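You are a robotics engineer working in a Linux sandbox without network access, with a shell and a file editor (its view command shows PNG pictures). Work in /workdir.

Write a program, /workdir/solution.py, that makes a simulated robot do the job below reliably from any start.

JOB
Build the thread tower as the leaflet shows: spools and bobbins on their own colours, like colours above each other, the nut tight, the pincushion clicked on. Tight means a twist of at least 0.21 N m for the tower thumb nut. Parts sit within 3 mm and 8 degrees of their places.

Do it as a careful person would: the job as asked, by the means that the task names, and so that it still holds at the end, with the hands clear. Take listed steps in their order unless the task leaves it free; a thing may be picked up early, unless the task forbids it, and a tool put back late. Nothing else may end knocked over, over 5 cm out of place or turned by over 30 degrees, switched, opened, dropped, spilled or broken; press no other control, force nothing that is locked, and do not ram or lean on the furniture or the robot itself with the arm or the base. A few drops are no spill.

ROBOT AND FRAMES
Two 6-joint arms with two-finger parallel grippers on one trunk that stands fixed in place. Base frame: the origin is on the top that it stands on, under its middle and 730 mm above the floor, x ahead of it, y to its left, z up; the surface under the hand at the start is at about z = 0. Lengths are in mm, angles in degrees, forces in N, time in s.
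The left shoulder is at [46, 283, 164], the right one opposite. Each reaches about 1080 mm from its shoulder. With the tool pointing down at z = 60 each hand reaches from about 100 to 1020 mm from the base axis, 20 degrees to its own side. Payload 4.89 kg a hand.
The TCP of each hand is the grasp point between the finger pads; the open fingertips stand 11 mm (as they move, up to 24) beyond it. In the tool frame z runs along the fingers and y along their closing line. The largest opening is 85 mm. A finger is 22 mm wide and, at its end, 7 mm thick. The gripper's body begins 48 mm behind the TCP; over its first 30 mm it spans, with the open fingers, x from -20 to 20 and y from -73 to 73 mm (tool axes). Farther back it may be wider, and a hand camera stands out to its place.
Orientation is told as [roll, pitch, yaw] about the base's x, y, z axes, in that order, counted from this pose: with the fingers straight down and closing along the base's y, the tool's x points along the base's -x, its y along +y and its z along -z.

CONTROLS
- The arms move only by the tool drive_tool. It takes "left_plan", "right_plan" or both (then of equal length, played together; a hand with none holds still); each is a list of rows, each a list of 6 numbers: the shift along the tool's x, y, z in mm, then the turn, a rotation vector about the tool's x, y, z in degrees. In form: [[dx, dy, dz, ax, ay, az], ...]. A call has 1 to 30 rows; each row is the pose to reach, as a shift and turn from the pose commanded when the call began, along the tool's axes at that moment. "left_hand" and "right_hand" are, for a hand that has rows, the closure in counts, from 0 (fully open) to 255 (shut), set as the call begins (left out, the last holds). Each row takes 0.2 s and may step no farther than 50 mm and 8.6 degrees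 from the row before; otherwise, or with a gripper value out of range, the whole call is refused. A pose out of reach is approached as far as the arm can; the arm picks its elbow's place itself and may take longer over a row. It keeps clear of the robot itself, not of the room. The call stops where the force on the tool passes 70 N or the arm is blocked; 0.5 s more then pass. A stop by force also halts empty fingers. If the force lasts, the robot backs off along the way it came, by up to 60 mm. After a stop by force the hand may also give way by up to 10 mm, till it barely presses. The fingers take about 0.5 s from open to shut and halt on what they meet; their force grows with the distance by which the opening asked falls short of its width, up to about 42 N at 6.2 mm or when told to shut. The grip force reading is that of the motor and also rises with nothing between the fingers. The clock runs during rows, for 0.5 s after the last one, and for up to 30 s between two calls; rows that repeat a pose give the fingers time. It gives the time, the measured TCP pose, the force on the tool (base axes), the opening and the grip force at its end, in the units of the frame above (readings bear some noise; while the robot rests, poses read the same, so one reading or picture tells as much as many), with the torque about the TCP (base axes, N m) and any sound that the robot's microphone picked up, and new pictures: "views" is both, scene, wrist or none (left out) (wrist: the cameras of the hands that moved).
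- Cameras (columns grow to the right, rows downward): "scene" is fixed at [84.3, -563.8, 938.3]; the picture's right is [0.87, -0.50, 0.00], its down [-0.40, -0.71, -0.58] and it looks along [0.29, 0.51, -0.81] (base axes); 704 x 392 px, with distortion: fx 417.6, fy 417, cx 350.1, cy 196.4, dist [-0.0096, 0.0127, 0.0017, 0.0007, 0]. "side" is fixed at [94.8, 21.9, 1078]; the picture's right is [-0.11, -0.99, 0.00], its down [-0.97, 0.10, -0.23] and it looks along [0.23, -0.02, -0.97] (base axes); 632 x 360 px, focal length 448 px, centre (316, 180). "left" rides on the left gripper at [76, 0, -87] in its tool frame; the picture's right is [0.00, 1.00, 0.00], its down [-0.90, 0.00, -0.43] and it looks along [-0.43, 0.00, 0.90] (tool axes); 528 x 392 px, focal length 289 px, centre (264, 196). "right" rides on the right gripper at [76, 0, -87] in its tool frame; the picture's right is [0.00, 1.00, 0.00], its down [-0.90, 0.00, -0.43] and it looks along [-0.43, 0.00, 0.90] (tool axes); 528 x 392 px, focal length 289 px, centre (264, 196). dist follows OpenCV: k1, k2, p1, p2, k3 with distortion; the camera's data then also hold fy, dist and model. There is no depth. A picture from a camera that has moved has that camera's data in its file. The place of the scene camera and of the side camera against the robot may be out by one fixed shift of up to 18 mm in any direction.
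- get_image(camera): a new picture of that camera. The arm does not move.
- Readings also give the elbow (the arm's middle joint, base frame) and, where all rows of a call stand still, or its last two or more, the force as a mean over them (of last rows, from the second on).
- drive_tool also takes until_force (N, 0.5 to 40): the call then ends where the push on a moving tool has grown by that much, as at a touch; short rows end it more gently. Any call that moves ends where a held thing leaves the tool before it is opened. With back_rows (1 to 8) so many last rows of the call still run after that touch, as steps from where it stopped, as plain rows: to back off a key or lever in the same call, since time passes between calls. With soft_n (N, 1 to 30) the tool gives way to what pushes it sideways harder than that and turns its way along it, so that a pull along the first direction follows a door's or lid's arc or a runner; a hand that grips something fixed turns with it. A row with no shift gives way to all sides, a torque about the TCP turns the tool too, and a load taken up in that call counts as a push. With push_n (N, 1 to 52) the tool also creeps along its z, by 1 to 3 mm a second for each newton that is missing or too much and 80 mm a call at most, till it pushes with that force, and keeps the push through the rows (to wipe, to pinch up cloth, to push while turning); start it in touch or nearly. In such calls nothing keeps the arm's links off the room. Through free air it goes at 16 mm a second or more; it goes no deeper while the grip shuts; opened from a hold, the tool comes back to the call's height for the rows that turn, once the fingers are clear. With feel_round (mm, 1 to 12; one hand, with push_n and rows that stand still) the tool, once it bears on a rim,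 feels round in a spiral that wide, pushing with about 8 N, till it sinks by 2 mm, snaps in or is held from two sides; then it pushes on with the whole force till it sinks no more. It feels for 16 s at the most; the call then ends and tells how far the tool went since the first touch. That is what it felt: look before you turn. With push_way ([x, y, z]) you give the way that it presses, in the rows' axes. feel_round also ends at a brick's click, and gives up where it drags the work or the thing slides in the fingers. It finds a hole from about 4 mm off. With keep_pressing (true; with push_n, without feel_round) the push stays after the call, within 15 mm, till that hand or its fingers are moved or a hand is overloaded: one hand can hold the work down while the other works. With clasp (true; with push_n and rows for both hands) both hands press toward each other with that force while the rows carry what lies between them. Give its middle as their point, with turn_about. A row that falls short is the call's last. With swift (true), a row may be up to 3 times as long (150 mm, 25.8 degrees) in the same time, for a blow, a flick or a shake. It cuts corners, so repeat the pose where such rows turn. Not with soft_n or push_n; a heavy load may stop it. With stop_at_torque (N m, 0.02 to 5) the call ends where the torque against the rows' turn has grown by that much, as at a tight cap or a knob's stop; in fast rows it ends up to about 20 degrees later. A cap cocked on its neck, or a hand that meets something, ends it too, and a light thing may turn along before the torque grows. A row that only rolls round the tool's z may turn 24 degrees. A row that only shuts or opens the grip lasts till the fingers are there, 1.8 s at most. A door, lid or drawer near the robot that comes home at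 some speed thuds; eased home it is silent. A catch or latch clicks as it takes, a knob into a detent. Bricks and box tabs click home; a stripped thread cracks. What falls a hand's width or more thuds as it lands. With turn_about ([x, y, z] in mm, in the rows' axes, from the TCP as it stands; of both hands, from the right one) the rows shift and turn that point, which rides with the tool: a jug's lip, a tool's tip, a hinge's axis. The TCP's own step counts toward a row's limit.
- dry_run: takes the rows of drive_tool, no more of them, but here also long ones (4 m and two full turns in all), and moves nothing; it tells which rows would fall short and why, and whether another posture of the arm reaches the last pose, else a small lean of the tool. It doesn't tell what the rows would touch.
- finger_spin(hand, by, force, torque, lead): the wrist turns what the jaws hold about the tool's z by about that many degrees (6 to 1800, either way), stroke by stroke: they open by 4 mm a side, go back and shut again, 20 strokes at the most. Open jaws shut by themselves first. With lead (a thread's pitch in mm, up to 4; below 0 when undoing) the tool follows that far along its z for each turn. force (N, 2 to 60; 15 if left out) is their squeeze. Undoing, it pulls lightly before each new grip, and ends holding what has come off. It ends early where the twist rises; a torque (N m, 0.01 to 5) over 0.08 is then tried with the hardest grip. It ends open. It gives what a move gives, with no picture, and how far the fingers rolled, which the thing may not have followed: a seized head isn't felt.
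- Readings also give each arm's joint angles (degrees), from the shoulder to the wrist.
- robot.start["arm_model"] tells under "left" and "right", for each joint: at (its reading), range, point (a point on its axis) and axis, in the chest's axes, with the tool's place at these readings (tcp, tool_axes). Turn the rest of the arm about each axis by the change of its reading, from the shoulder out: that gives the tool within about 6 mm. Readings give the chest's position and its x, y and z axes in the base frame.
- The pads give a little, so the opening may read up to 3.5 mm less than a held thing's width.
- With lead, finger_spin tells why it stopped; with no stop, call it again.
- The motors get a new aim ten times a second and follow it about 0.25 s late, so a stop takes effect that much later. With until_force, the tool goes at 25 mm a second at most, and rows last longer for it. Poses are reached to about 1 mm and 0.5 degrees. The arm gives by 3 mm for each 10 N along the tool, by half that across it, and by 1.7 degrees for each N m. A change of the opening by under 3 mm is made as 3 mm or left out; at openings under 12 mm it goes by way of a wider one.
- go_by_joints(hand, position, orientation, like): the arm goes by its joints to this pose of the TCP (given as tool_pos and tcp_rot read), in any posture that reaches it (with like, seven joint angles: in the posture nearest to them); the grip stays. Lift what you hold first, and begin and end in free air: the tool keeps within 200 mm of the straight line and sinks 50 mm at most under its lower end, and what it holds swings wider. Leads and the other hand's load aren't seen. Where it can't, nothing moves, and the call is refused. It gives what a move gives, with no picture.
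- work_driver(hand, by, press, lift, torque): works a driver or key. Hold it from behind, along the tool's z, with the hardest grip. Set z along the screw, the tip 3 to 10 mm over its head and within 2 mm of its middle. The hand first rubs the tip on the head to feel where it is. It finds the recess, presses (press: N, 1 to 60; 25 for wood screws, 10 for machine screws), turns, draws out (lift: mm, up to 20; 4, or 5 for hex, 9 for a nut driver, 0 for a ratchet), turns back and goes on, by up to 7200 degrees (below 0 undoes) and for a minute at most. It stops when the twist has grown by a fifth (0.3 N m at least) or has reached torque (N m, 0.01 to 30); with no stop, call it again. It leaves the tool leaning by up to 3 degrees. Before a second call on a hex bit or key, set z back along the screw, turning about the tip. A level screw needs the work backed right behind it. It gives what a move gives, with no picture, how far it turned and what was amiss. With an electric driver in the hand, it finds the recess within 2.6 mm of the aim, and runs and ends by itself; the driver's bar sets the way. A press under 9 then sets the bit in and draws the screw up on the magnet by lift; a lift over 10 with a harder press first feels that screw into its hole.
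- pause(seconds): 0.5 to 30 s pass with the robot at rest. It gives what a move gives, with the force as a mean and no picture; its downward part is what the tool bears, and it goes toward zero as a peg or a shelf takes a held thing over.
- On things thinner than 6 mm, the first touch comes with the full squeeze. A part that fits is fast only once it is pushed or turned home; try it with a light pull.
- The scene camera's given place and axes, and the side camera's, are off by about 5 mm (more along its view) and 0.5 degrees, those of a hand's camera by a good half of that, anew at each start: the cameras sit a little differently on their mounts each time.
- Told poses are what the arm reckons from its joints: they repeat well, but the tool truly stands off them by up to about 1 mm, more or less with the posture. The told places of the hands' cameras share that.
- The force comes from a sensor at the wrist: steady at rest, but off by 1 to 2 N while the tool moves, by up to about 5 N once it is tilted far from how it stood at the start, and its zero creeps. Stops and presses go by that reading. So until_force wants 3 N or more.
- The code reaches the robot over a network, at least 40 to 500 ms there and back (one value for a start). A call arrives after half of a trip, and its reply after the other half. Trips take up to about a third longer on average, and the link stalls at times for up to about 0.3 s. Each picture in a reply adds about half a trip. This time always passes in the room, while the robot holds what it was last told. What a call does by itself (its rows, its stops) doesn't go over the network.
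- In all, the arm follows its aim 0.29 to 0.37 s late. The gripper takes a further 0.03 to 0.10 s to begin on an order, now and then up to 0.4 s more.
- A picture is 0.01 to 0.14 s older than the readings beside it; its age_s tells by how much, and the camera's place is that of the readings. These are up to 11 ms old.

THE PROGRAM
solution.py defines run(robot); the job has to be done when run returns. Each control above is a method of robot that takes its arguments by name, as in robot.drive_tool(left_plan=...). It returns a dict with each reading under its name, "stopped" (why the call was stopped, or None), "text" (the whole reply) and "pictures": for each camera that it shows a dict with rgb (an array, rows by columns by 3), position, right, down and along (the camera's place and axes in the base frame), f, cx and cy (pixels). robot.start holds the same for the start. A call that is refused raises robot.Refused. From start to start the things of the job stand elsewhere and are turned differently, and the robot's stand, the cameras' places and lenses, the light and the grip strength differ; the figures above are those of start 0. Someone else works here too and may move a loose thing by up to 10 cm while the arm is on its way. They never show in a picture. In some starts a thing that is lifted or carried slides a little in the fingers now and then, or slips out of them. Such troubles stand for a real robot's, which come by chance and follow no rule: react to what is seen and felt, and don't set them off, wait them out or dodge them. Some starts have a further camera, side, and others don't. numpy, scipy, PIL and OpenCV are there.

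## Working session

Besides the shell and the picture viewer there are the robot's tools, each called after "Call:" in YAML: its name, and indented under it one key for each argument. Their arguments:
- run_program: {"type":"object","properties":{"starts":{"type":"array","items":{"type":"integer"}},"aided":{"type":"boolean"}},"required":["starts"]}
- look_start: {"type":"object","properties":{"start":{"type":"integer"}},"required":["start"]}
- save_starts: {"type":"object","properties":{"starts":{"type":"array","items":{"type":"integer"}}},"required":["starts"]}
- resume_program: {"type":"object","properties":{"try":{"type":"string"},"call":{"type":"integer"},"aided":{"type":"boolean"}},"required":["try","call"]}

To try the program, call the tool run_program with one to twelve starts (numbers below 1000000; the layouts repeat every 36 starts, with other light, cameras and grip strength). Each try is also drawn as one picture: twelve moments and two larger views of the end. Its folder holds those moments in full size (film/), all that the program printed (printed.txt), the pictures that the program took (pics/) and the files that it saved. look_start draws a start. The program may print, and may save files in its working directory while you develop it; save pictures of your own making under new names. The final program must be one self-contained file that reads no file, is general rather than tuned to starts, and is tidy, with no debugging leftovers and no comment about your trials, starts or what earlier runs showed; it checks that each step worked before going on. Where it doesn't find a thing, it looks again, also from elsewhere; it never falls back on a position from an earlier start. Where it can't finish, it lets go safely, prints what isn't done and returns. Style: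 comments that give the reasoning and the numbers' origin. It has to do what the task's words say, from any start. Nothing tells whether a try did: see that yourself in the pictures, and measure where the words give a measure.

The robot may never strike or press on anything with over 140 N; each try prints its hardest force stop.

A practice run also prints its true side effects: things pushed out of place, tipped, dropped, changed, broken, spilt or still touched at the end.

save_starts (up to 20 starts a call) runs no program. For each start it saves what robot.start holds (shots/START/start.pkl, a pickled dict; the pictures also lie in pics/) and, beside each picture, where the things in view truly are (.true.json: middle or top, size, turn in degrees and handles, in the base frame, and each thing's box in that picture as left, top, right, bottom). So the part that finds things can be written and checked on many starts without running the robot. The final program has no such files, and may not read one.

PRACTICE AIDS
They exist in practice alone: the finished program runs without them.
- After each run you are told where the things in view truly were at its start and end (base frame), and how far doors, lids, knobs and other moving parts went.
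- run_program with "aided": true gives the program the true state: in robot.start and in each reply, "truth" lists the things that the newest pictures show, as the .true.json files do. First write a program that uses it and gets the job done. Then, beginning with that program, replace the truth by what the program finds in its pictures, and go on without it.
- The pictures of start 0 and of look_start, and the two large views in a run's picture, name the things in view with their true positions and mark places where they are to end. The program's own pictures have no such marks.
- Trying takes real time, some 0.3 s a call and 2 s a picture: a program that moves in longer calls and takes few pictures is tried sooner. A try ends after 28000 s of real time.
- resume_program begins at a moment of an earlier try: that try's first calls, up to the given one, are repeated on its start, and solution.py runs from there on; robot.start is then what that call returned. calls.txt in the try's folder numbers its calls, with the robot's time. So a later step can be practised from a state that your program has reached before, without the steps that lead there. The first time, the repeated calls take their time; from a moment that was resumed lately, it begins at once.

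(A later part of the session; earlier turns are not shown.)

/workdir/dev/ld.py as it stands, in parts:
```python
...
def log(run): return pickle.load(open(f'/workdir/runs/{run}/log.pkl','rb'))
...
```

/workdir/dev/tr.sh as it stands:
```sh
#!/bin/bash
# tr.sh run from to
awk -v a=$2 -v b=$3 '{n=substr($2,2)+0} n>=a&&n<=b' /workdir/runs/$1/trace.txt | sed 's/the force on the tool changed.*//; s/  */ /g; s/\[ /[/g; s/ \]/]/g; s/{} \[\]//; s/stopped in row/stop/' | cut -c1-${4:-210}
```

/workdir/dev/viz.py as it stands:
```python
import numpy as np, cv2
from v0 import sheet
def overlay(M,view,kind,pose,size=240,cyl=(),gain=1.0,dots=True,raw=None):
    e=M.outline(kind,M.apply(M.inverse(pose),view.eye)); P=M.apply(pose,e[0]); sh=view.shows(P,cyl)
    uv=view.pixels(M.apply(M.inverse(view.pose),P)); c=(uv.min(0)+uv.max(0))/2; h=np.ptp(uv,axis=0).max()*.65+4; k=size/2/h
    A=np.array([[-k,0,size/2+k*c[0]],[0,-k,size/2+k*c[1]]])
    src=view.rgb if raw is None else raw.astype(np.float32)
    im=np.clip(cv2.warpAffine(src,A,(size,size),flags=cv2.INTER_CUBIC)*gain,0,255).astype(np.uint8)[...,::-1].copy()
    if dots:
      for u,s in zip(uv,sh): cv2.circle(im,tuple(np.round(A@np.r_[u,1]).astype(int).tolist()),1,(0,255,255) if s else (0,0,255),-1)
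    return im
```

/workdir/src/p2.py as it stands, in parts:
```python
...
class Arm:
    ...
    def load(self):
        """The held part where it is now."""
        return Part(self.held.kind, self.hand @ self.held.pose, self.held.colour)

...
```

Call:
run_program:
  starts: [0,7]
  aided: true

```text
start 0: the program ran to its end; ended at 854 s after 413 calls; force stops 0; side effects: none; picture: runs/019_start0/film.png
truly, at the start (base frame, mm): thread tower base middle [320.0, -40.0, 93.0], turned -90.0 degrees; wooden spool middle [432.0, 312.0, 30.0], turned 177.0 degrees; matching bobbin middle [361.0, 239.0, 13.0], turned 133.0 degrees; wooden spool middle [358.0, 326.0, 30.0], turned -90.0 degrees; matching bobbin middle [295.0, 226.0, 13.0], turned -179.0 degrees; wooden spool middle [400.0, 186.0, 30.0], turned -31.0 degrees; matching bobbin middle [238.0, 326.0, 13.0], turned -90.0 degrees; wooden spool middle [261.0, 177.0, 30.0], turned -101.0 degrees; matching bobbin middle [486.0, 170.0, 6.0], turned -153.0 degrees; wooden spool middle [422.0, 260.0, 30.0], turned -90.0 degrees; matching bobbin middle [229.0, 221.0, 13.0], turned -171.0 degrees; wooden spool middle [489.0, 251.0, 23.0], turned -58.0 degrees; matching bobbin middle [307.0, 295.0, 13.0], turned -56.0 degrees; long column middle [395.0, 132.0, 39.0], turned -3.0 degrees; short column middle [342.0, 132.0, 21.0], turned -90.0 degrees; bobbin tier middle [412.0, -382.0, 20.0], turned -90.0 degrees
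truly, at the end (base frame, mm): thread tower base middle [320.0, -40.0, 93.0], turned -90.0 degrees; wooden spool middle [259.0, -76.0, 45.0], turned 178.0 degrees; matching bobbin middle [277.0, -65.0, 100.0], turned 131.0 degrees; wooden spool middle [320.0, -110.0, 45.0], turned -90.0 degrees; matching bobbin middle [321.0, -90.0, 100.0], turned -179.0 degrees; wooden spool middle [381.0, -75.0, 45.0], turned -31.0 degrees; matching bobbin middle [363.0, -65.0, 100.0], turned -95.0 degrees; wooden spool middle [380.0, -5.0, 45.0], turned -97.0 degrees; matching bobbin middle [363.0, -16.0, 100.0], turned -153.0 degrees; wooden spool middle [321.0, 29.0, 45.0], turned -90.0 degrees; matching bobbin middle [320.0, 9.0, 100.0], turned -161.0 degrees; wooden spool middle [260.0, -5.0, 45.0], turned -58.0 degrees; matching bobbin middle [277.0, -15.0, 100.0], turned -65.0 degrees; long column middle [320.0, -40.0, 54.0], turned 1.0 degrees; short column middle [320.0, -40.0, 126.0], turned -93.0 degrees; bobbin tier middle [320.0, -40.0, 99.0], turned -90.0 degrees
The thread tower is built.

start 7: the program ran to its end; ended at 1338 s after 706 calls; force stops 3, the hardest at 110 N; side effects: none; picture: runs/019_start7/film.png
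truly, at the start (base frame, mm): thread tower base middle [305.0, -50.0, 93.0], turned -85.0 degrees; wooden spool middle [422.0, 326.0, 30.0], turned -90.0 degrees; matching bobbin middle [231.0, 319.0, 13.0], turned -178.0 degrees; wooden spool middle [407.0, 205.0, 30.0], turned -19.0 degrees; matching bobbin middle [296.0, 260.0, 13.0], turned -90.0 degrees; wooden spool middle [494.0, 194.0, 23.0], turned -82.0 degrees; matching bobbin middle [299.0, 204.0, 13.0], turned -140.0 degrees; wooden spool middle [310.0, 310.0, 30.0], turned 19.0 degrees; matching bobbin middle [494.0, 265.0, 6.0], turned 139.0 degrees; wooden spool middle [422.0, 260.0, 30.0], turned -90.0 degrees; matching bobbin middle [222.0, 172.0, 13.0], turned -17.0 degrees; wooden spool middle [358.0, 194.0, 30.0], turned -90.0 degrees; matching bobbin middle [248.0, 231.0, 13.0], turned 111.0 degrees; long column middle [436.0, 137.0, 39.0], turned -63.0 degrees; short column middle [364.0, 118.0, 21.0], turned -164.0 degrees; bobbin tier middle [412.0, -382.0, 20.0], turned -90.0 degrees
truly, at the end (base frame, mm): thread tower base middle [305.0, -50.0, 93.0], turned -85.0 degrees; wooden spool middle [248.0, -90.0, 45.0], turned -97.0 degrees; matching bobbin middle [265.0, -79.0, 100.0], turned 121.0 degrees; wooden spool middle [312.0, -119.0, 45.0], turned -23.0 degrees; matching bobbin middle [310.0, -99.0, 100.0], turned -90.0 degrees; wooden spool middle [369.0, -79.0, 45.0], turned 94.0 degrees; matching bobbin middle [400.0, -219.0, 17.0], turned 142.0 degrees; wooden spool middle [363.0, -9.0, 45.0], turned 19.0 degrees; matching bobbin middle [346.0, -20.0, 100.0], turned 136.0 degrees; wooden spool middle [299.0, 20.0, 45.0], turned -89.0 degrees; matching bobbin middle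 [301.0, 0.0, 100.0], turned -32.0 degrees; wooden spool middle [241.0, -20.0, 45.0], turned -91.0 degrees; matching bobbin middle [260.0, -29.0, 100.0], turned 113.0 degrees; long column middle [305.0, -49.0, 54.0], turned -63.0 degrees; short column middle [305.0, -49.0, 126.0], turned -163.0 degrees; bobbin tier middle [305.0, -50.0, 99.0], turned -84.0 degrees
Trouble: the yellow spool slipped out of the fingers.
Trouble: the bobbin tier doesn't sit in its place.
Trouble: the jaws didn't get hold of the thimble.
Trouble: the jaws didn't get hold of the thimble.
Trouble: the right arm was held up: stopped in row 17 (right hand): the force on the tool passed its limit at 89 N (the readings are from after the stop); the commanded pose is now the measured one.
Trouble: the right arm was held up: stopped in row 6 (right hand): the force on the tool passed its limit at 110 N (the readings are from after the stop); the commanded pose is now the measured one.
Trouble: the right arm was held up: stopped in row 14 (right hand): the force on the tool passed its limit at 90 N (the readings are from after the stop); the commanded pose is now the measured one.
Stopped: row 1 steps farther than a row can; nothing moved.
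Stopped: the right arm was held up: out of reach.
Not done: 1 x thimble to set, 1 x pincushion to set.
```

View /workdir/runs/019_start7/film.png

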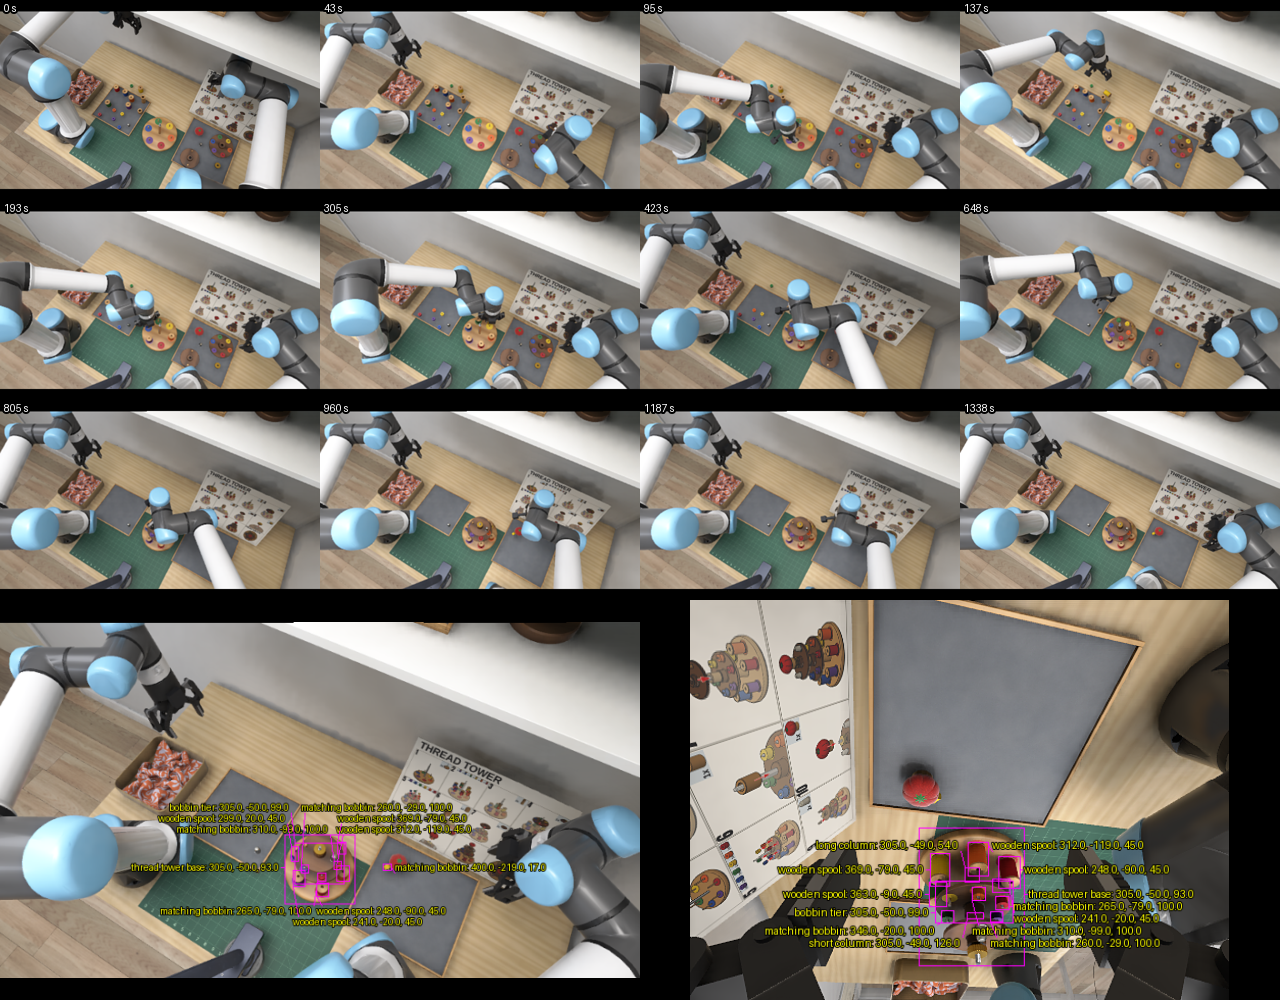

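```bash
cd /workdir && grep -v "   drive" runs/019_start7/trace.txt | grep -n -E "TROUBLE|inspect|gone|doubt|rises|put down|admit|bad col|dry" | sed 's/  */ /g' | cut -c1-230 | tail -n +21 | head -70
```

```text
33: 117.7 #75 TROUBLE the yellow spool slipped out of the fingers
34: 150.3 #94 inspect spool [492.88 144.99 16. ] guess 0.78/90 ['0.81/90', '0.47/90', '0.30/0'] ['0.47/98', '0.30/3', '0.38/49'] [-0.22 0.05 0. ] conv 0.16 TRUE [-0.7 -1. -1. ] tilt 90
35: 150.3 #94 admit yellow spool [492.66 145.04 16. ] q 0.81 shown 3.00 tilt 90
70: 272.7 #165 put down [ 392. 301.99 34.06 -105. 60. ] tilt 0
71: 292.4 #177 inspect spool [394.67 310.45 30.2 ] guess 0.00/0 ['0.87/0', '0.34/90'] ['0.88/1', '0.33/91'] [ 0.69 0.54 -0.2 ] conv 0.22 TRUE [-0.4 -1. 0. ] tilt 180
72: 292.4 #177 admit yellow spool [395.36 310.99 30. ] q 0.87 shown 3.00 tilt 0
110: 416.2 #238 doubt bobbin tier [-0.29 0.68 0. ] q 0.20 shown 0.87
114: 431.8 #247 rises ['0.94', '0.75', '0.53', '0.39', '0.29']
116: 431.8 #247 TROUBLE the bobbin tier doesn't sit in its place
239: 932.5 #464 TROUBLE the jaws didn't get hold of the thimble
240: 969.0 #484 inspect thimble [ 443.09 -256.54 17.7 ] guess 0.38/180 ['0.37/97', '0.35/97'] ['0.42/93', '0.29/55'] [-3.8 8.31 -2.71] conv -0.87 
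241: 992.5 #499 inspect thimble [ 523.27 -489.29 10.7 ] guess 0.34/180 ['0.34/97', '0.33/97', '0.30/180'] ['0.39/93', '0.29/175', '0.41/64', '0.42/28', '0.46/87'] [ 3.41 -5.9 -2.71] conv -0.38 
242: 996.8 #502 inspect thimble [ 650.25 -154.64 11. ] guess 0.34/0 [] [] [0. 0. 0.] conv -0.05 
243:1035.7 #521 inspect thimble [ 400.82 -213.48 14.99] guess 0.63/97 ['0.78/97', '0.48/180', '0.44/0'] ['0.83/103', '0.49/177', '0.81/109', '0.30/102'] [-0.79 -5.72 0. ] conv 0.09 
244:1035.7 #521 admit thimble [ 400.04 -219.2 14.99] q 0.78 shown 1.27 tilt 97
247:1048.1 #528 TROUBLE the jaws didn't get hold of the thimble
248:1087.9 #548 inspect thimble [ 397.24 -213.56 14.99] guess 0.55/97 ['0.52/180', '0.51/97', '0.50/0'] ['0.53/179', '0.59/105', '0.56/2', '0.73/109', '0.56/25', '0.55/77'] [ 3.69 -6.26 0.75] conv -1.03 
249:1105.2 #558 inspect thimble [ 526.93 -336.64 11. ] guess 0.30/0 ['0.39/97', '0.31/97', '0.26/0'] ['0.35/99', '0.39/98', '0.33/78', '0.31/146'] [ 6.28 17.68 -3.01] conv -0.33 
250:1122.4 #569 inspect thimble [ 533.95 -171.43 11. ] guess 0.36/0 ['0.43/97', '0.38/97', '0.33/180'] ['0.45/97', '0.36/98', '0.35/176', '0.46/67', '0.39/74', '0.36/44'] [-4.19 5.49 -3.01] conv -0.28 
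251:1162.7 #589 inspect thimble [ 525.51 -349.89 11. ] guess 0.35/0 ['0.38/97', '0.32/180', '0.30/97'] ['0.31/174', '0.36/73', '0.35/73', '0.32/148'] [ 2.37 15.03 -3.01] conv -0.34 
252:1179.4 #600 inspect thimble [ 526.05 -440.09 11. ] guess 0.31/0 ['0.44/97', '0.40/97', '0.34/180'] ['0.47/98', '0.41/98', '0.33/176', '0.37/74', '0.48/99', '0.37/75'] [ -1.18 -13.31 -3.01] conv -0.29 
253:1197.5 #610 inspect thimble [ 402.03 -217.81 14.99] guess 0.55/97 ['0.70/97', '0.48/0', '0.45/180'] ['0.75/102', '0.45/8', '0.58/111', '0.53/65'] [-1.46 -1.7 0. ] conv -1.03 
254:1215.9 #621 dry [ 163.23 -360.25 113.77 15. 30. ] right hand would fall short: row 2, 3 (row 2: the arm would meet the robot's body; short by 5.0 mm and 3.0 degrees; no clear posture reaches the last pose from here; it does wi
255:1215.9 #622 dry [ 157.61 -346.68 113.77 30. 30. ] right hand would fall short: row 2 (row 2: the arm would meet the robot's body; short by 51.0 mm and 20.0 degrees; no clear posture reaches the last pose from here; it does wit
256:1215.9 #623 dry [ 165.14 -374.81 113.77 -0. 30. ] right hand would fall short: row 2, 3 (row 2: the arm would meet the robot's body; short by 25.0 mm and 12.0 degrees; no clear posture reaches the last pose from here; it does 
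257:1215.9 #624 dry [ 148.67 -335.03 113.77 45. 30. ] right hand would fall short: row 2 (row 2: the arm would meet the robot's body; short by 33.0 mm and 12.0 degrees; no clear posture reaches the last pose from here; it does wit
258:1215.9 #625 dry [ 137.02 -326.09 113.77 60. 30. ] right hand would fall short: row 2 (row 2: the arm would meet the robot's body; short by 32.0 mm and 9.0 degrees; no clear posture reaches the last pose from here; it does with
259:1215.9 #626 dry [ 123.45 -320.47 113.77 75. 30. ] right hand would fall short: row 1 (row 1: the arm would meet the robot's body; short by 37.0 mm and 8.0 degrees; no clear posture reaches the last pose from here; it does with
260:1215.9 #627 dry [ 108.89 -318.56 113.77 90. 30. ] right hand would fall short: row 1 (row 1: the arm would meet the robot's body; short by 44.0 mm and 9.0 degrees; no clear posture reaches the last pose from here; it does with
261:1224.0 #629 dry [ 137.02 -326.09 113.77 60. 30. ] right hand would fall short: row 2 (row 2: the arm would meet the robot's body; short by 32.0 mm and 9.0 degrees; no clear posture reaches the last pose from here; it does with
262:1224.0 #630 dry [ 148.67 -335.03 113.77 45. 30. ] right hand would fall short: row 2 (row 2: the arm would meet the robot's body; short by 33.0 mm and 12.0 degrees; no clear posture reaches the last pose from here; it does wit
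263:1224.0 #631 dry [ 123.45 -320.47 113.77 75. 30. ] right hand would fall short: row 1 (row 1: the arm would meet the robot's body; short by 37.0 mm and 8.0 degrees; no clear posture reaches the last pose from here; it does with
264:1224.0 #632 dry [ 157.61 -346.68 113.77 30. 30. ] right hand would fall short: row 2 (row 2: the arm would meet the robot's body; short by 51.0 mm and 20.0 degrees; no clear posture reaches the last pose from here; it does wit
265:1224.0 #633 dry [ 108.89 -318.56 113.77 90. 30. ] right hand would fall short: row 1 (row 1: the arm would meet the robot's body; short by 43.0 mm and 9.0 degrees; no clear posture reaches the last pose from here; it does with
266:1224.0 #634 dry [ 163.23 -360.25 113.77 15. 30. ] right hand would fall short: row 2, 3 (row 2: the arm would meet the robot's body; short by 6.0 mm and 3.0 degrees; no clear posture reaches the last pose from here; it does wi
267:1224.0 #635 dry [ 165.14 -374.81 113.77 -0. 30. ] right hand would fall short: row 2, 3 (row 2: the arm would meet the robot's body; short by 25.0 mm and 12.0 degrees; no clear posture reaches the last pose from here; it does 
268:1226.7 #637 dry [ 108.89 -318.56 113.77 90. 30. ] right hand would fall short: row 1 (row 1: the arm would meet the robot's body; short by 42.0 mm and 9.0 degrees; no clear posture reaches the last pose from here; it does with
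269:1226.7 #638 dry [ 123.45 -320.47 113.77 75. 30. ] right hand would fall short: row 1 (row 1: the arm would meet the robot's body; short by 37.0 mm and 8.0 degrees; no clear posture reaches the last pose from here; it does with
270:1226.7 #639 dry [ 137.02 -326.09 113.77 60. 30. ] right hand would fall short: row 2 (row 2: the arm would meet the robot's body; short by 32.0 mm and 9.0 degrees; no clear posture reaches the last pose from here; it does with
271:1226.7 #640 dry [ 148.67 -335.03 113.77 45. 30. ] right hand would fall short: row 2 (row 2: the arm would meet the robot's body; short by 33.0 mm and 12.0 degrees; no clear posture reaches the last pose from here; it does wit
272:1226.7 #641 dry [ 157.61 -346.68 113.77 30. 30. ] right hand would fall short: row 2 (row 2: the arm would meet the robot's body; short by 51.0 mm and 20.0 degrees; no clear posture reaches the last pose from here; it does wit
273:1226.7 #642 dry [ 163.23 -360.25 113.77 15. 30. ] right hand would fall short: row 2, 3 (row 2: the arm would meet the robot's body; short by 6.0 mm and 3.0 degrees; no clear posture reaches the last pose from here; it does wi
274:1226.7 #643 dry [ 165.14 -374.81 113.77 -0. 30. ] right hand would fall short: row 2, 3 (row 2: the arm would meet the robot's body; short by 25.0 mm and 12.0 degrees; no clear posture reaches the last pose from here; it does 
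275:1229.4 #644 inspect thimble [ 108.89 -374.81 11. ] guess 0.34/0 [] [] [0. 0. 0.] conv -0.05 
276:1244.8 #653 inspect thimble [22.48 -3. 10.7 ] guess 0.31/180 ['0.22/97', '0.17/97'] ['0.24/98', '0.16/101', '0.30/53', '0.28/154', '0.28/150'] [16. -4.8 -2.71] conv -0.47 
277:1258.3 #662 inspect thimble [37.73 21.05 11. ] guess 0.26/0 ['0.40/97', '0.39/97', '0.23/0'] ['0.42/100', '0.40/99', '0.28/6', '0.47/75', '0.40/122', '0.34/53'] [15.65 11.1 -3.01] conv -0.35 
278:1291.6 #676 TROUBLE the right arm was held up: stopped in row 17 (right hand): the force on the tool passed its limit at 89 N (the readings are from after the stop); the commanded pose is now the measured one
279:1316.0 #691 TROUBLE the right arm was held up: stopped in row 6 (right hand): the force on the tool passed its limit at 110 N (the readings are from after the stop); the commanded pose is now the measured one
280:1333.7 #702 TROUBLE the right arm was held up: stopped in row 14 (right hand): the force on the tool passed its limit at 90 N (the readings are from after the stop); the commanded pose is now the measured one
```

```bash
cd /workdir && dev/tr.sh 019_start7 220 285 200 | grep -v "drive.*views" | cut -c1-190
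```

```text
 379.6 #220 drive l [400. 400. 268. -100. -15.] 16 miss [0.56 -0.33 0.88] F [-0.6, 0.1, 0.4] w 84.8 {'left_hand': 0} []
 382.2 #222 drive r [412.72 -380.91 80.89 100. -30.] 7 miss [-0.03 0.22 0.46] F [1.0, 0.4, 0.2] w 47.3 {'right_hand': 115} []
 382.2 #222 grasp bobbin tier 2.17 [412.72 -380.91 33.39 100. -30.] 33.6 105.92 -30 tilt 0
 383.4 #223 hover bobbin tier True [-0.14 0.04 0.] 0.0 q 0.85 shown 1.00
 386.4 #224 drive r [412.57 -380.87 33.39 100. -30.] 10 miss [0.12 -0.46 -0.2] F [0.5, 0.3, 0.9] w 47.3 {'until_force': 8} []
 387.8 #225 drive r [412.73 -380.9 33.43 99.95 -30.03] 1 miss [0.11 -0.43 0.07] F [0.7, 0.9, 1.9] w 33.3 {'right_hand': 255} []
 390.3 #227 drive r [412.86 -380.89 226.34 99.92 -30.05] 7 miss [-0.79 0.7 -0.09] F [0.9, 0.6, -0.4] w 33.3 
 393.6 #228 drive r [305.07 -48.52 226.34 105.75 -30.1] 12 miss [-0.04 0.22 1.33] F [0.9, 0.4, -0.3] w 33.3 
 394.6 #229 hold bobbin tier [1.14 -1.68 0.] [0. 0. -0.34] q 0.61 shown 0.86 TRUE [-1. -0.6 0.2] tilt 0 dyaw 0.2
 394.6 #229 hold bobbin tier [0.03 -1.41 0.86] [0. 0.07 -0.33] q 0.74 shown 0.86 TRUE [-1. -0.6 0.2] tilt 0 dyaw 0.2
 395.7 #230 tower [0.69 -0.36 0.14] -0.49 q 0.73 shown 1.10 TRUE [-0.8 -0.2 -0.1] tilt 0 dyaw -0.4
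 395.7 #230 storey base [0. 0. 0.] 0.0 q 0.75 shown 1.08 TRUE [-0.8 -0.2 0.] tilt 0 dyaw -0.4
 396.9 #231 drive r [304.45 -50.43 218.32 105.6 -30.1] 1 miss [0.21 -0.59 -0.12] F [0.5, 1.0, -0.2] w 33.3 
 400.7 #232 drive r [304.65 -50.45 163.82 105.63 -30.07] 14 miss [-2.71 -0.11 -3.4] F [0.5, 1.4, -0.3] w 33.3 {'until_force': 4} ['stop 14 (right hand): 
 400.7 #232 thread 55.77
 402.3 #233 drive r [304.55 -49.87 168.09 105.65 -29.8] 4 miss [0.75 -0.12 1.07] F [-1.3, 1.7, 4.7] w 33.3 {'push_n': 8} []
 402.3 #233 pushed [0.27 0.5 54.48]
 410.8 #234 drive r [304.72 -49.93 165.39 105.75 -29.9] 4 miss [26.52 0.62 46.45] F [0.6, 1.1, 0.9] w 32.8 {'push_n': 8, 'feel_round': 4} ['the right tool went since the first touch: [-0.6, 
 410.8 #234 felt [-0.03 0.72 -0.34]
 411.8 #235 true up 6.3 -4.6 q 0.43 TRUE [-1.2 -1.6 0.2] tilt 1 dyaw 0.9
 413.6 #236 drive r [304.49 -49.59 112.15 -256.15 -30.4] 1 miss [0.16 0.17 0.14] F [0.5, 1.1, 0.3] w 46.5 {'right_hand': 117} []
 415.2 #237 drive r [304.43 -49.64 159.85 103.85 -30.37] 4 miss [-0.03 0.19 -0.09] F [1.0, 1.2, -0.6] w 46.5 
 416.2 #238 doubt bobbin tier [-0.29 0.68 0.] q 0.20 shown 0.87
 421.6 #240 drive r [301. -40.54 234.92 -60. 0.] 21 miss [0.51 -0.4 -0.28] F [0.1, 0.2, -0.3] w 85.1 {'right_hand': 0} []
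 426.2 #243 drive r [297.52 -53.53 234.92 30. 0.] 12 miss [-0.41 -0.44 0.02] F [0.3, 1.0, -0.8] w 85.1 
 430.8 #246 drive r [310.51 -57.01 234.92 120. 0.] 12 miss [0.2 0.24 -0.08] F [-0.1, 0.1, -0.3] w 85.1 
 431.8 #247 tower [-0.61 0.15 0.25] -0.0 q 0.59 shown 1.22 TRUE [-0.1 -0.4 -0.2] tilt 0 dyaw -0.4
 431.8 #247 storey base [0. 0. 0.] -0.01 q 0.75 shown 0.94 TRUE [-0.1 -0.4 0.] tilt 0 dyaw -0.4
 431.8 #247 storey bobbin tier [0. 0. 0.] -5.22 q 0.94 shown 2.83 TRUE [-0.1 -0.4 0.] tilt 0 dyaw -0.2
 431.8 #247 rises ['0.94', '0.75', '0.53', '0.39', '0.29']
 431.8 #247 seat bobbin tier [0.02 -0.07 0.] q 0.94 shown 2.83 turn 5.2 TRUE [-0.1 -0.4 0.] tilt 0 dyaw -0.2
 431.8 #247 TROUBLE the bobbin tier doesn't sit in its place
 436.4 #249 drive r [310.44 -36.25 227.45 11.08 0.05] 14 miss [-0.03 0.45 -0.05] F [0.3, -0.6, -0.1] w 85.1 
 439.8 #250 drive r [310.44 -16.85 220.5 -90. 0.] 13 miss [-0.25 -0.14 0.6] F [0.4, -1.0, -1.1] w 85.1 
 444.5 #253 drive r [270.16 -57.14 220.5 -0. 0.] 12 miss [0.16 -0.16 -0.1] F [0.3, 0.5, 0.2] w 85.1 
 449.1 #256 drive r [310.44 -97.43 220.5 90. 0.] 12 miss [0.07 -0.36 0.2] F [-0.2, -0.7, -0.4] w 85.1 
 453.6 #259 drive r [400. -400. 268. 100. -15.] 11 miss [0.03 0.05 -0.02] F [0.9, 0.0, 0.2] w 85.1 
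 458.1 #261 drive l [305.16 -48.7 159.89 -100. 30.] 16 miss [-0.63 -1.36 -0.15] F [-0.3, 1.2, 0.3] w 46.8 {'left_hand': 115} []
 458.1 #261 grasp bobbin tier 2.31 [305.16 -48.7 112.39 -100. 30.] 33.6 -94.78 30 tilt 0
 459.1 #262 hover bobbin tier True [-0.45 0.19 0.] 0.0 q 0.92 shown 0.70
 462.1 #263 drive l [304.71 -48.51 112.39 -100. 30.] 10 miss [-0.09 -0.28 -0.07] F [-0.5, 0.7, 0.7] w 46.8 {'until_force': 8} []
 463.7 #264 drive l [304.63 -48.54 112.39 -100.03 29.94] 1 miss [0.01 0.29 -0.01] F [-0.6, 0.8, 1.1] w 33.3 {'left_hand': 255} []
 465.3 #266 drive l [304.71 -48.54 183.43 -100.05 30.02] 3 miss [0.38 0.19 -0.45] F [-0.2, 0.5, -0.2] w 33.3 
 466.6 #267 drive l [305.18 -48.62 226.43 -94.92 30.2] 2 miss [0.18 -0.39 -0.47] F [-0.4, 0.7, -0.4] w 33.3 
 467.6 #268 hold bobbin tier [0.04 -0.29 0.] [0. -0. 2.61] q 0.92 shown 0.67 TRUE [0.3 0.2 -0.5] tilt 0 dyaw 2.5
 467.6 #268 hold bobbin tier [0.06 -0.3 0.35] [0.14 0.31 2.62] q 0.95 shown 0.63 TRUE [0.3 0.2 -0.5] tilt 0 dyaw 2.5
 468.7 #269 tower [0.22 0.78 0.16] 0.1 q 0.79 shown 0.71 TRUE [-0.4 -1.2 -0.2] tilt 0 dyaw -0.5
 468.7 #269 storey base [0. 0. 0.] 0.03 q 0.80 shown 0.74 TRUE [-0.4 -1.2 0.] tilt 0 dyaw -0.5
 470.0 #270 drive l [305.7 -47.84 218.43 -97.39 30.2] 1 miss [0.69 -0.36 0.4] F [-0.5, 0.6, -0.2] w 33.3 
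 473.1 #271 drive l [305.62 -47.59 163.93 -97.41 30.17] 14 miss [8.43 -0.16 -14.76] F [-0.8, -0.2, 0.5] w 33.3 {'until_force': 4} ['stop 12 (left hand): 
 473.1 #271 thread 68.48
 474.7 #272 drive l [305.43 -47.73 180.91 -97.45 30.] 4 miss [-2.54 -0.24 3.73] F [-3.5, -1.5, 1.8] w 33.3 {'push_n': 8} []
 474.7 #272 pushed [-0.53 -0.16 64.]
 476.4 #273 drive l [305.17 -48. 109.43 -97.45 30.2] 17 miss [28.75 0.32 -49.91] F [-0.6, 0.8, -0.2] w 33.3 {'until_force': 4} ['stop 5 (left hand): 
 476.4 #273 thread 54.59
 478.0 #274 drive l [305.47 -48.31 167.02 -97.45 30.1] 4 miss [-2.77 -0.03 4.98] F [-3.0, -1.0, 0.9] w 33.3 {'push_n': 8} []
 478.0 #274 pushed [-0.27 -0.39 48.88]
 480.4 #275 drive l [305.43 -48.23 109.43 -97.45 30.] 13 miss [13.4 0.03 -23.41] F [-0.5, 0.4, -0.4] w 33.3 {'until_force': 4} ['stop 8 (left hand): 
 480.4 #275 thread 23.99
 482.0 #276 drive l [305.47 -48.31 136.42 -97.45 30.1] 4 miss [-3.11 -0.1 5.13] F [-1.0, 0.1, 0.8] w 33.3 {'push_n': 8} []
 482.0 #276 pushed [-0.34 -0.58 17.99]
 483.3 #277 drive l [305.37 -48.41 109.43 -97.45 30.1] 6 miss [9.95 0.1 -17.34] F [-0.5, 0.0, -0.5] w 33.3 {'until_force': 4} ['stop 3 (left hand): 
 483.3 #277 thread 16.99
 484.9 #278 drive l [305.47 -48.51 129.42 -97.45 30.1] 4 miss [-2.37 0.06 4.52] F [-3.2, -0.7, 1.1] w 33.3 {'push_n': 8} []
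 484.9 #278 pushed [-0.17 -0.49 11.88]
 486.4 #279 drive l [305.53 -48.33 109.43 -97.45 30.] 4 miss [4.18 -0.31 -6.92] F [-0.6, 0.5, 0.1] w 33.3 {'until_force': 4} ['stop 4 (left hand): 
 486.4 #279 thread 5.09
 487.9 #280 drive l [305.27 -48.11 117.52 -97.45 30.1] 4 miss [-2.46 -0.02 4.24] F [-0.6, 0.4, 0.1] w 33.3 {'push_n': 8} []
 487.9 #280 pushed [-0.43 -0.26 0.2]
 488.9 #281 true up -0.1 0.2 q 0.81 TRUE [0. -0.7 -0.7] tilt 1 dyaw 0.3
 490.1 #282 drive l [305.27 -48.11 112.72 -97.45 30.1] 1 miss [0.01 0.08 0.01] F [-0.4, 0.6, 0.7] w 46.5 {'left_hand': 116} []
 491.8 #283 drive l [305.29 -48.08 160.27 -97.47 30.27] 4 miss [0.41 0.62 0.05] F [-0.6, 0.6, 0.4] w 46.5 
 492.8 #284 seat bobbin tier [-0.08 -0.6 0.] q 0.91 shown 0.70 turn 0.3 TRUE [-0.4 -1.2 0.] tilt 0 dyaw 0.5
```

```bash
cd /workdir && grep -E "seat|hold|grasp|thread|pushed|felt|nut " runs/019_start7/trace.txt | sed 's/  */ /g' | awk '{n=substr($2,2)+0} n>=285' | cut -c1-170 | head -90
```

```text
 499.2 #288 grasp blue bobbin 23.06 [ 222.35 172.48 25.26 -165. 45. ] 20.2 -180.0 45 tilt 0
 509.7 #295 hold blue bobbin [-0.11 -0.26 0. ] [0. 0. 0.] q 0.82 shown 0.90 TRUE [0.5 1.5 0.1] tilt 0
 509.7 #295 hold blue bobbin [-0.08 -0.25 0.11] [ 0. -0.22 0. ] q 0.86 shown 0.88 TRUE [0.5 1.5 0.1] tilt 0
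 513.1 #297 thread -0.78
 516.9 #300 seat blue bobbin [ 0.07 -0.36 0. ] q 0.87 shown 0.67 turn 0.2 TRUE [-0.3 -2. 0.2] tilt 0
 521.0 #303 grasp yellow bobbin 8.63 [ 299.37 204.37 21. -170. 0. ] 20.2 -170.0 0 tilt 0
 531.7 #310 hold yellow bobbin [-0.07 -0.4 0. ] [-0. -0. 0.] q 0.83 shown 0.76 TRUE [0.3 0.5 0.6] tilt 0
 531.7 #310 hold yellow bobbin [ 0.47 -0.4 -0.71] [ 0. -0.16 0. ] q 0.84 shown 0.76 TRUE [0.3 0.5 0.6] tilt 0
 535.1 #312 thread -0.6
 538.6 #315 seat yellow bobbin [ 0.04 -0.54 0. ] q 0.67 shown 0.67 turn 0.3 TRUE [-0.2 -1.2 0.2] tilt 0
 544.8 #319 grasp purple bobbin 8.67 [ 248.43 231.54 21. -170. 0. ] 20.2 -170.0 0 tilt 0
 555.3 #326 hold purple bobbin [ 0.19 -0.42 0. ] [0. 0. 0.] q 0.86 shown 0.80 TRUE [ 0.4 0.9 -0.2] tilt 0
 555.3 #326 hold purple bobbin [ 1.09 -0.41 -1.15] [ 0. -0.42 -0. ] q 0.86 shown 0.82 TRUE [ 0.4 0.9 -0.2] tilt 0
 558.8 #328 thread -1.0
 562.9 #331 seat purple bobbin [ 0.36 -0.42 0. ] q 0.71 shown 0.67 turn 0.3 TRUE [-0.1 -1.5 0.2] tilt 0
 568.9 #335 grasp orange bobbin 8.7 [ 296.43 260.6 21. -120. 0. ] 20.2 -120.0 0 tilt 0
 582.5 #343 hold orange bobbin [-0.16 -0.12 0. ] [0. 0. 0.] q 0.81 shown 0.80 TRUE [ 0. 0.1 -0.2] tilt 0
 582.5 #343 hold orange bobbin [ 0.74 -0.17 -1.16] [-0. -0.43 0. ] q 0.83 shown 0.82 TRUE [ 0. 0.1 -0.2] tilt 0
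 586.0 #345 thread -0.8
 589.7 #348 seat orange bobbin [ 0.36 -0.39 0. ] q 0.66 shown 0.67 turn 0.3 TRUE [ 0.8 -0.7 0.2] tilt 0
 597.5 #352 grasp green bobbin 14.93 [ 494.72 265.78 14. -155. 0. ] 20.2 -155.0 0 tilt 0
 608.9 #359 hold green bobbin [ 0.36 -0.05 0. ] [ 0. -0. -0.] q 0.87 shown 0.80 TRUE [0.6 1. 0.3] tilt 0
 608.9 #359 hold green bobbin [ 1.33 -0.07 -1.23] [ 0. -0.59 -0. ] q 0.90 shown 0.82 TRUE [0.6 1. 0.3] tilt 0
 612.6 #361 thread -1.1
 616.7 #364 seat green bobbin [-0.39 0.3 0. ] q 0.68 shown 0.67 turn 0.4 TRUE [-0.5 -0.8 0.2] tilt 0
 623.6 #367 grasp red bobbin 13.79 [231.42 319.81 25.26 0. 45. ] 20.2 -60.0 45 tilt 0
 636.8 #375 hold red bobbin [-0.73 -0.25 0. ] [0. 0. 0.] q 0.90 shown 0.88 TRUE [-0.5 -0.6 -0.1] tilt 0
 636.8 #375 hold red bobbin [-0.53 -0.25 2.08] [-0. 1.45 0. ] q 0.90 shown 0.88 TRUE [-0.5 -0.6 -0.1] tilt 0
 640.3 #377 thread -1.09
 643.8 #380 seat red bobbin [ 0.92 -0.24 0. ] q 0.94 shown 0.67 turn 0.5 TRUE [ 0.6 -1.1 0.2] tilt 0
 650.0 #384 grasp short column 3.45 [364.41 118.5 32.89 -90. 30. ] 27.2 -89.46 30 tilt 0
 661.0 #391 hold short column [ 0.01 -0.26 0. ] [ 0. -0. 0.] q 0.79 shown 0.88 TRUE [ 0.3 0.3 -0.4] tilt 0
 661.0 #391 hold short column [ 0.02 -0.26 -0.27] [ 0. 0.19 -0. ] q 0.78 shown 0.88 TRUE [ 0.3 0.3 -0.4] tilt 0
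 667.4 #393 thread 0.02
 671.6 #396 seat short column [0.23 0.3 0. ] q 0.89 shown 0.72 turn 0.0 TRUE [-0.2 -0.3 0. ] tilt 0
 679.5 #400 grasp thimble tier 0.94 [ 266.88 -256.63 28. 100. 0. ] 29.5 187.88 0 tilt 0
 691.7 #407 hold thimble tier [-0.74 -0.7 0. ] [-0. -0. -0.41] q 0.65 shown 0.86 
 691.7 #407 hold thimble tier [-1.9 -0.55 1.41] [ 0.01 0.8 -0.48] q 0.66 shown 0.88 
 695.9 #409 thread 15.71
 697.5 #410 pushed [-0.38 0.37 7.71]
 698.7 #411 thread 6.71
 700.4 #412 pushed [-0.4 0.33 5.91]
 704.1 #413 felt [-1.56 -0.15 -0.69]
 708.7 #417 seat thimble tier [-0.2 -0.13 0. ] q 0.72 shown 0.87 turn 0.2 
 715.4 #421 grasp thumb nut 1.25 [ 303.51 -401.83 23.73 120. -10. ] 28.8 120.37 -10 tilt 0
 716.4 #422 hover thumb nut True [0.31 0.05 0. ] 0.0 q 0.83 shown 1.00
 727.6 #428 hold thumb nut [ 0.64 -1.31 0. ] [ 0. -0. -0.] q 0.72 shown 0.80 
 727.6 #428 hold thumb nut [-3.99 -1.41 4.18] [-0. 2.45 -0. ] q 0.88 shown 0.78 
 731.3 #430 thread 0.39
 735.4 #433 seat thumb nut [0.04 0.22 0. ] q 0.79 shown 0.75 turn 0.0 
 891.5 #440 nut -8.6 the twist at the wrist rose to the torque asked for
 893.9 #442 seat thumb nut [-0.52 -0.43 0. ] q 0.68 shown 0.75
 899.9 #445 grasp thimble 7.02 [ 363.39 -278.91 22. 65. 0. ] 17.0 85.0 0 tilt 0
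 911.0 #452 hold thimble [-0.46 -0.87 0. ] [0. 0. 0.] q 0.81 shown 0.71 
 911.0 #452 hold thimble [ 1.76 -0.8 -2.34] [ 0. -1.94 0. ] q 0.82 shown 0.86 
 914.3 #454 thread 0.7
 918.6 #457 seat thimble [-0.23 0.68 0. ] q 0.86 shown 1.00 turn 0.2 
 926.3 #460 grasp thimble 58.29 [ 513.73 -293.49 31.44 -0. -15. ] 17.0 0.0 -15.0 tilt 0
 932.5 #464 TROUBLE the jaws didn't get hold of the thimble
1040.2 #523 grasp thimble 40.27 [ 388.28 -210.35 22.23 143.06 10. ] 17.0 143.06 10.0 tilt 97
1048.1 #528 TROUBLE the jaws didn't get hold of the thimble
```

```bash
cd /workdir && cat dev/ld.py && cat dev/pics.py && python3 - <<'E'
import pickle,numpy as np
L=pickle.load(open('runs/019_start7/log.pkl','rb'))
last=None
for i,(n,k,o) in enumerate(L):
    if i<300 or not isinstance(o,dict) or not o.get('truth'): continue
    b=[(np.round(x['centre']).tolist(),x['tilt']) for x in o['truth'] if x['name']=='matching bobbin' and x['centre'][0]>340 and x['centre'][1]<-50]
    if b!=last: print(i,o['time'],b)
    last=b
    if i>520: break
E
dev/tr.sh 019_start7 663 706 170 | grep -v "drive.*views"
```

```text
import sys,pickle,types,numpy as np,cv2
sys.path.insert(0,'/workdir/dev')
np.set_printoptions(precision=2,suppress=True,linewidth=200)
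M=types.ModuleType('M'); sys.modules['M']=M
exec(compile(''.join(open(f'/workdir/src/p{i}.py').read() for i in (1,2,3)),'sol','exec'),M.__dict__)
M.trace=lambda *a:None; M.truth=lambda *a:''; M.extras=lambda r:''
def log(run): return pickle.load(open(f'/workdir/runs/{run}/log.pkl','rb'))
def view(L,i,cal):
    o=L[i][2]; side=list(o['pictures'])[0]
    a=M.Arm.__new__(M.Arm); a.side=side; a.heard=''; a.mount,a.offset=cal[side]; a.read(o)
    v=M.View(o['pictures'][side],a); v.raw=np.array(o['pictures'][side]['rgb']); v.truth=o.get('truth'); return v
def crop(v,p,half,size=260,gain=1.3):
    c=v.pixels(M.apply(M.inverse(v.pose),p)); h=half*v.focus/M.norm(v.eye-p); k=size/2/h
    A=np.array([[k,0,size/2-k*c[0]],[0,k,size/2-k*c[1]]])
    return np.clip(cv2.warpAffine(v.raw.astype(np.float32),A,(size,size),flags=cv2.INTER_CUBIC)*gain,0,255).astype(np.uint8)[...,::-1].copy()
def sheet(ims,n,out='/workdir/tmp/a.png'):
    ims=list(ims)+[np.zeros_like(ims[0])]*(-len(ims)%n)
    cv2.imwrite(out,np.vstack([np.hstack(ims[i:i+n]) for i in range(0,len(ims),n)]))
from viz import overlay
# usage: pics.py out.png scale run:idx[:x0,y0,x1,y1] ...
import pickle,sys,numpy as np,cv2
out=sys.argv[1]; sc=float(sys.argv[2]); ims=[]; C={}
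for a in sys.argv[3:]:
    p=a.split(':'); d=p[0]
    if d not in C: C={d:pickle.load(open(f'/workdir/runs/{d}/log.pkl','rb'))}
    for i in p[1].split('+'):
        i=int(i)
        while not (isinstance(C[d][i][2],dict) and C[d][i][2].get('pictures')): i-=1
        for cam,pic in C[d][i][2]['pictures'].items():
            im=np.array(pic['rgb'])[:,:,::-1]
            if len(p)>2:
                x0,y0,x1,y1=map(int,p[2].split(',')); im=im[y0:y1,x0:x1]
            im=cv2.resize(im,None,fx=sc,fy=sc,interpolation=cv2.INTER_CUBIC)
            cv2.putText(im,f'{d} #{i}',(4,14),0,0.45,(0,255,255),1); ims.append(im)
h=max(i.shape[0] for i in ims); w=max(i.shape[1] for i in ims); n=max(1,1600//w); n=min(n,len(ims))
S=np.zeros((h*-(-len(ims)//n),w*n,3),np.uint8)
for k,i in enumerate(ims): S[k//n*h:k//n*h+i.shape[0],k%n*w:k%n*w+i.shape[1]]=i
cv2.imwrite(out,S)
300 516.9 []
310 531.7 [([351.0, -69.0, 129.0], 0)]
315 538.6 [([351.0, -70.0, 100.0], 0)]
442 893.9 [([399.0, -220.0, 17.0], 90)]
1260.9 #664 drive r [67.87 -9.27 200.32 135. -20.] 3 miss [0.61 0.14 0.31] F [0.0, -0.1, -0.2] w 85.1 
1265.9 #665 drive r [445.11 -128.87 220.5 -30. 0.] 21 miss [-0.44 0.22 1.3] F [-0.2, 0.8, -0.9] w 85.1 
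1270.5 #668 drive r [459.86 -183.9 220.5 60. 0.] 12 miss [0.15 -0.14 0.8] F [-0.5, 0.4, -0.2] w 85.1 
1275.0 #671 drive r [514.89 -169.15 220.5 150. 0.] 12 miss [-0.29 -0.13 0.6] F [-0.3, -0.1, 0.3] w 85.1 
1283.1 #674 drive r [514.75 -169.02 268.14 150.12 -0.07] 2 miss [-0.24 0.11 -0.96] F [0.4, 0.4, -1.6] w 85.1 
1287.4 #675 drive r [606.51 -140.66 268.28 15.06 -10.04] 17 miss [-0.32 0.33 -0.05] F [0.1, 0.4, -0.6] w 85.1 
1291.6 #676 drive r [698.35 -112.31 268.14 -120. -20.] 17 miss [-1.43 -28.56 -3.51] F [-0.6, -0.8, 0.0] w 82.0 {} ['stops so far: 1, the hardest at 89 N', 'stop 17 (right
1291.6 #676 TROUBLE the right arm was held up: stop 17 (right hand): the force on the tool passed its limit at 89 N (the readings are from after the stop); the commanded 
1293.5 #678 drive r [675.37 -58.32 220.5 -90. 0.] 4 miss [-1.28 -0.37 -0.4] F [-4.4, -1.9, 1.3] w 84.8 {'right_hand': 0} ['stops so far: 1, the hardest at 89 N']
1294.5 #679 drive r [675.37 -58.32 220.5 -90. 0.] 1 miss [-0.98 0.03 0.3] F [-5.2, -2.8, 1.5] w 84.3 {} ['stops so far: 1, the hardest at 89 N']
1299.1 #682 drive r [597.41 -98.61 210.15 0. -10.] 12 miss [-0.33 0.01 -0.28] F [0.1, 0.7, -1.3] w 85.1 {} ['stops so far: 1, the hardest at 89 N']
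1301.7 #685 drive r [597.48 -98.63 269.08 0.02 -9.64] 2 miss [-0.16 0.13 -0.17] F [0.6, 0.4, -1.7] w 85.1 {} ['stops so far: 1, the hardest at 89 N']
1304.9 #686 drive r [675.37 -99.99 269.08 90. 10.] 12 miss [-0.5 -0.33 -0.09] F [-1.6, -0.9, -0.9] w 84.8 {} ['stops so far: 1, the hardest at 89 N']
1306.1 #687 drive r [675.37 -99.99 224.14 90. 10.] 2 miss [0.11 -0.23 0.49] F [-1.3, -0.5, -1.4] w 84.8 {} ['stops so far: 1, the hardest at 89 N']
1314.0 #690 drive r [675.43 -100.05 270.92 89.95 9.97] 2 miss [-0.06 0.03 -0.07] F [-0.1, -1.0, -1.8] w 85.1 {} ['stops so far: 1, the hardest at 89 N']
1316.0 #691 drive r [742.19 -211.56 270.92 165. -20.] 11 miss [-74.19 -59.7 23.81] F [-1.3, 1.5, 0.6] w 85.1 {} ['stops so far: 2, the hardest at 110 N', 'stop 6 (right h
1316.0 #691 TROUBLE the right arm was held up: stop 6 (right hand): the force on the tool passed its limit at 110 N (the readings are from after the stop); the commanded 
1319.5 #693 drive r [667.71 -100.94 271.24 34.26 -4.] 12 miss [-1.2 -0.63 -1.11] F [0.5, -0.4, -0.6] w 79.2 {} ['stops so far: 2, the hardest at 110 N']
1322.7 #694 drive r [648.22 -67.18 269.25 -60. -10.] 12 miss [0.38 1.56 -0.5] F [0.1, -0.2, -0.5] w 79.2 {} ['stops so far: 2, the hardest at 110 N']
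1323.9 #695 drive r [648.22 -67.18 210.15 -60. -10.] 2 miss [0.14 0.74 -0.57] F [0.5, 0.0, -0.8] w 79.2 {} ['stops so far: 2, the hardest at 110 N']
1327.7 #698 drive r [609.24 -134.7 210.15 0. -10.] 8 miss [0.05 0.3 -0.04] F [-0.2, -0.5, -0.3] w 85.1 {'right_hand': 0} ['stops so far: 2, the hardest at 110 N']
1330.3 #701 drive r [609.03 -134.42 270.02 -0.22 -9.85] 2 miss [0.33 0.41 -0.32] F [0.3, -0.1, -2.4] w 85.1 {} ['stops so far: 2, the hardest at 110 N']
1333.7 #702 drive r [762.51 -154.88 270.02 165. -10.] 21 miss [-80.48 22.55 10.88] F [0.3, 1.4, -0.5] w 81.5 {} ['stops so far: 3, the hardest at 110 N', 'stop 14 (right 
1333.7 #702 TROUBLE the right arm was held up: stop 14 (right hand): the force on the tool passed its limit at 90 N (the readings are from after the stop); the commanded 
1337.9 #706 drive r [400. -400. 270.52 100. -15.] 13 miss [3.42 -3.47 -10.54] F [1.1, 0.0, -0.4] w 85.1 {'right_hand': 0} ['stops so far: 3, the hardest at 110 N']
1337.9 #706 cpu 80.13
```

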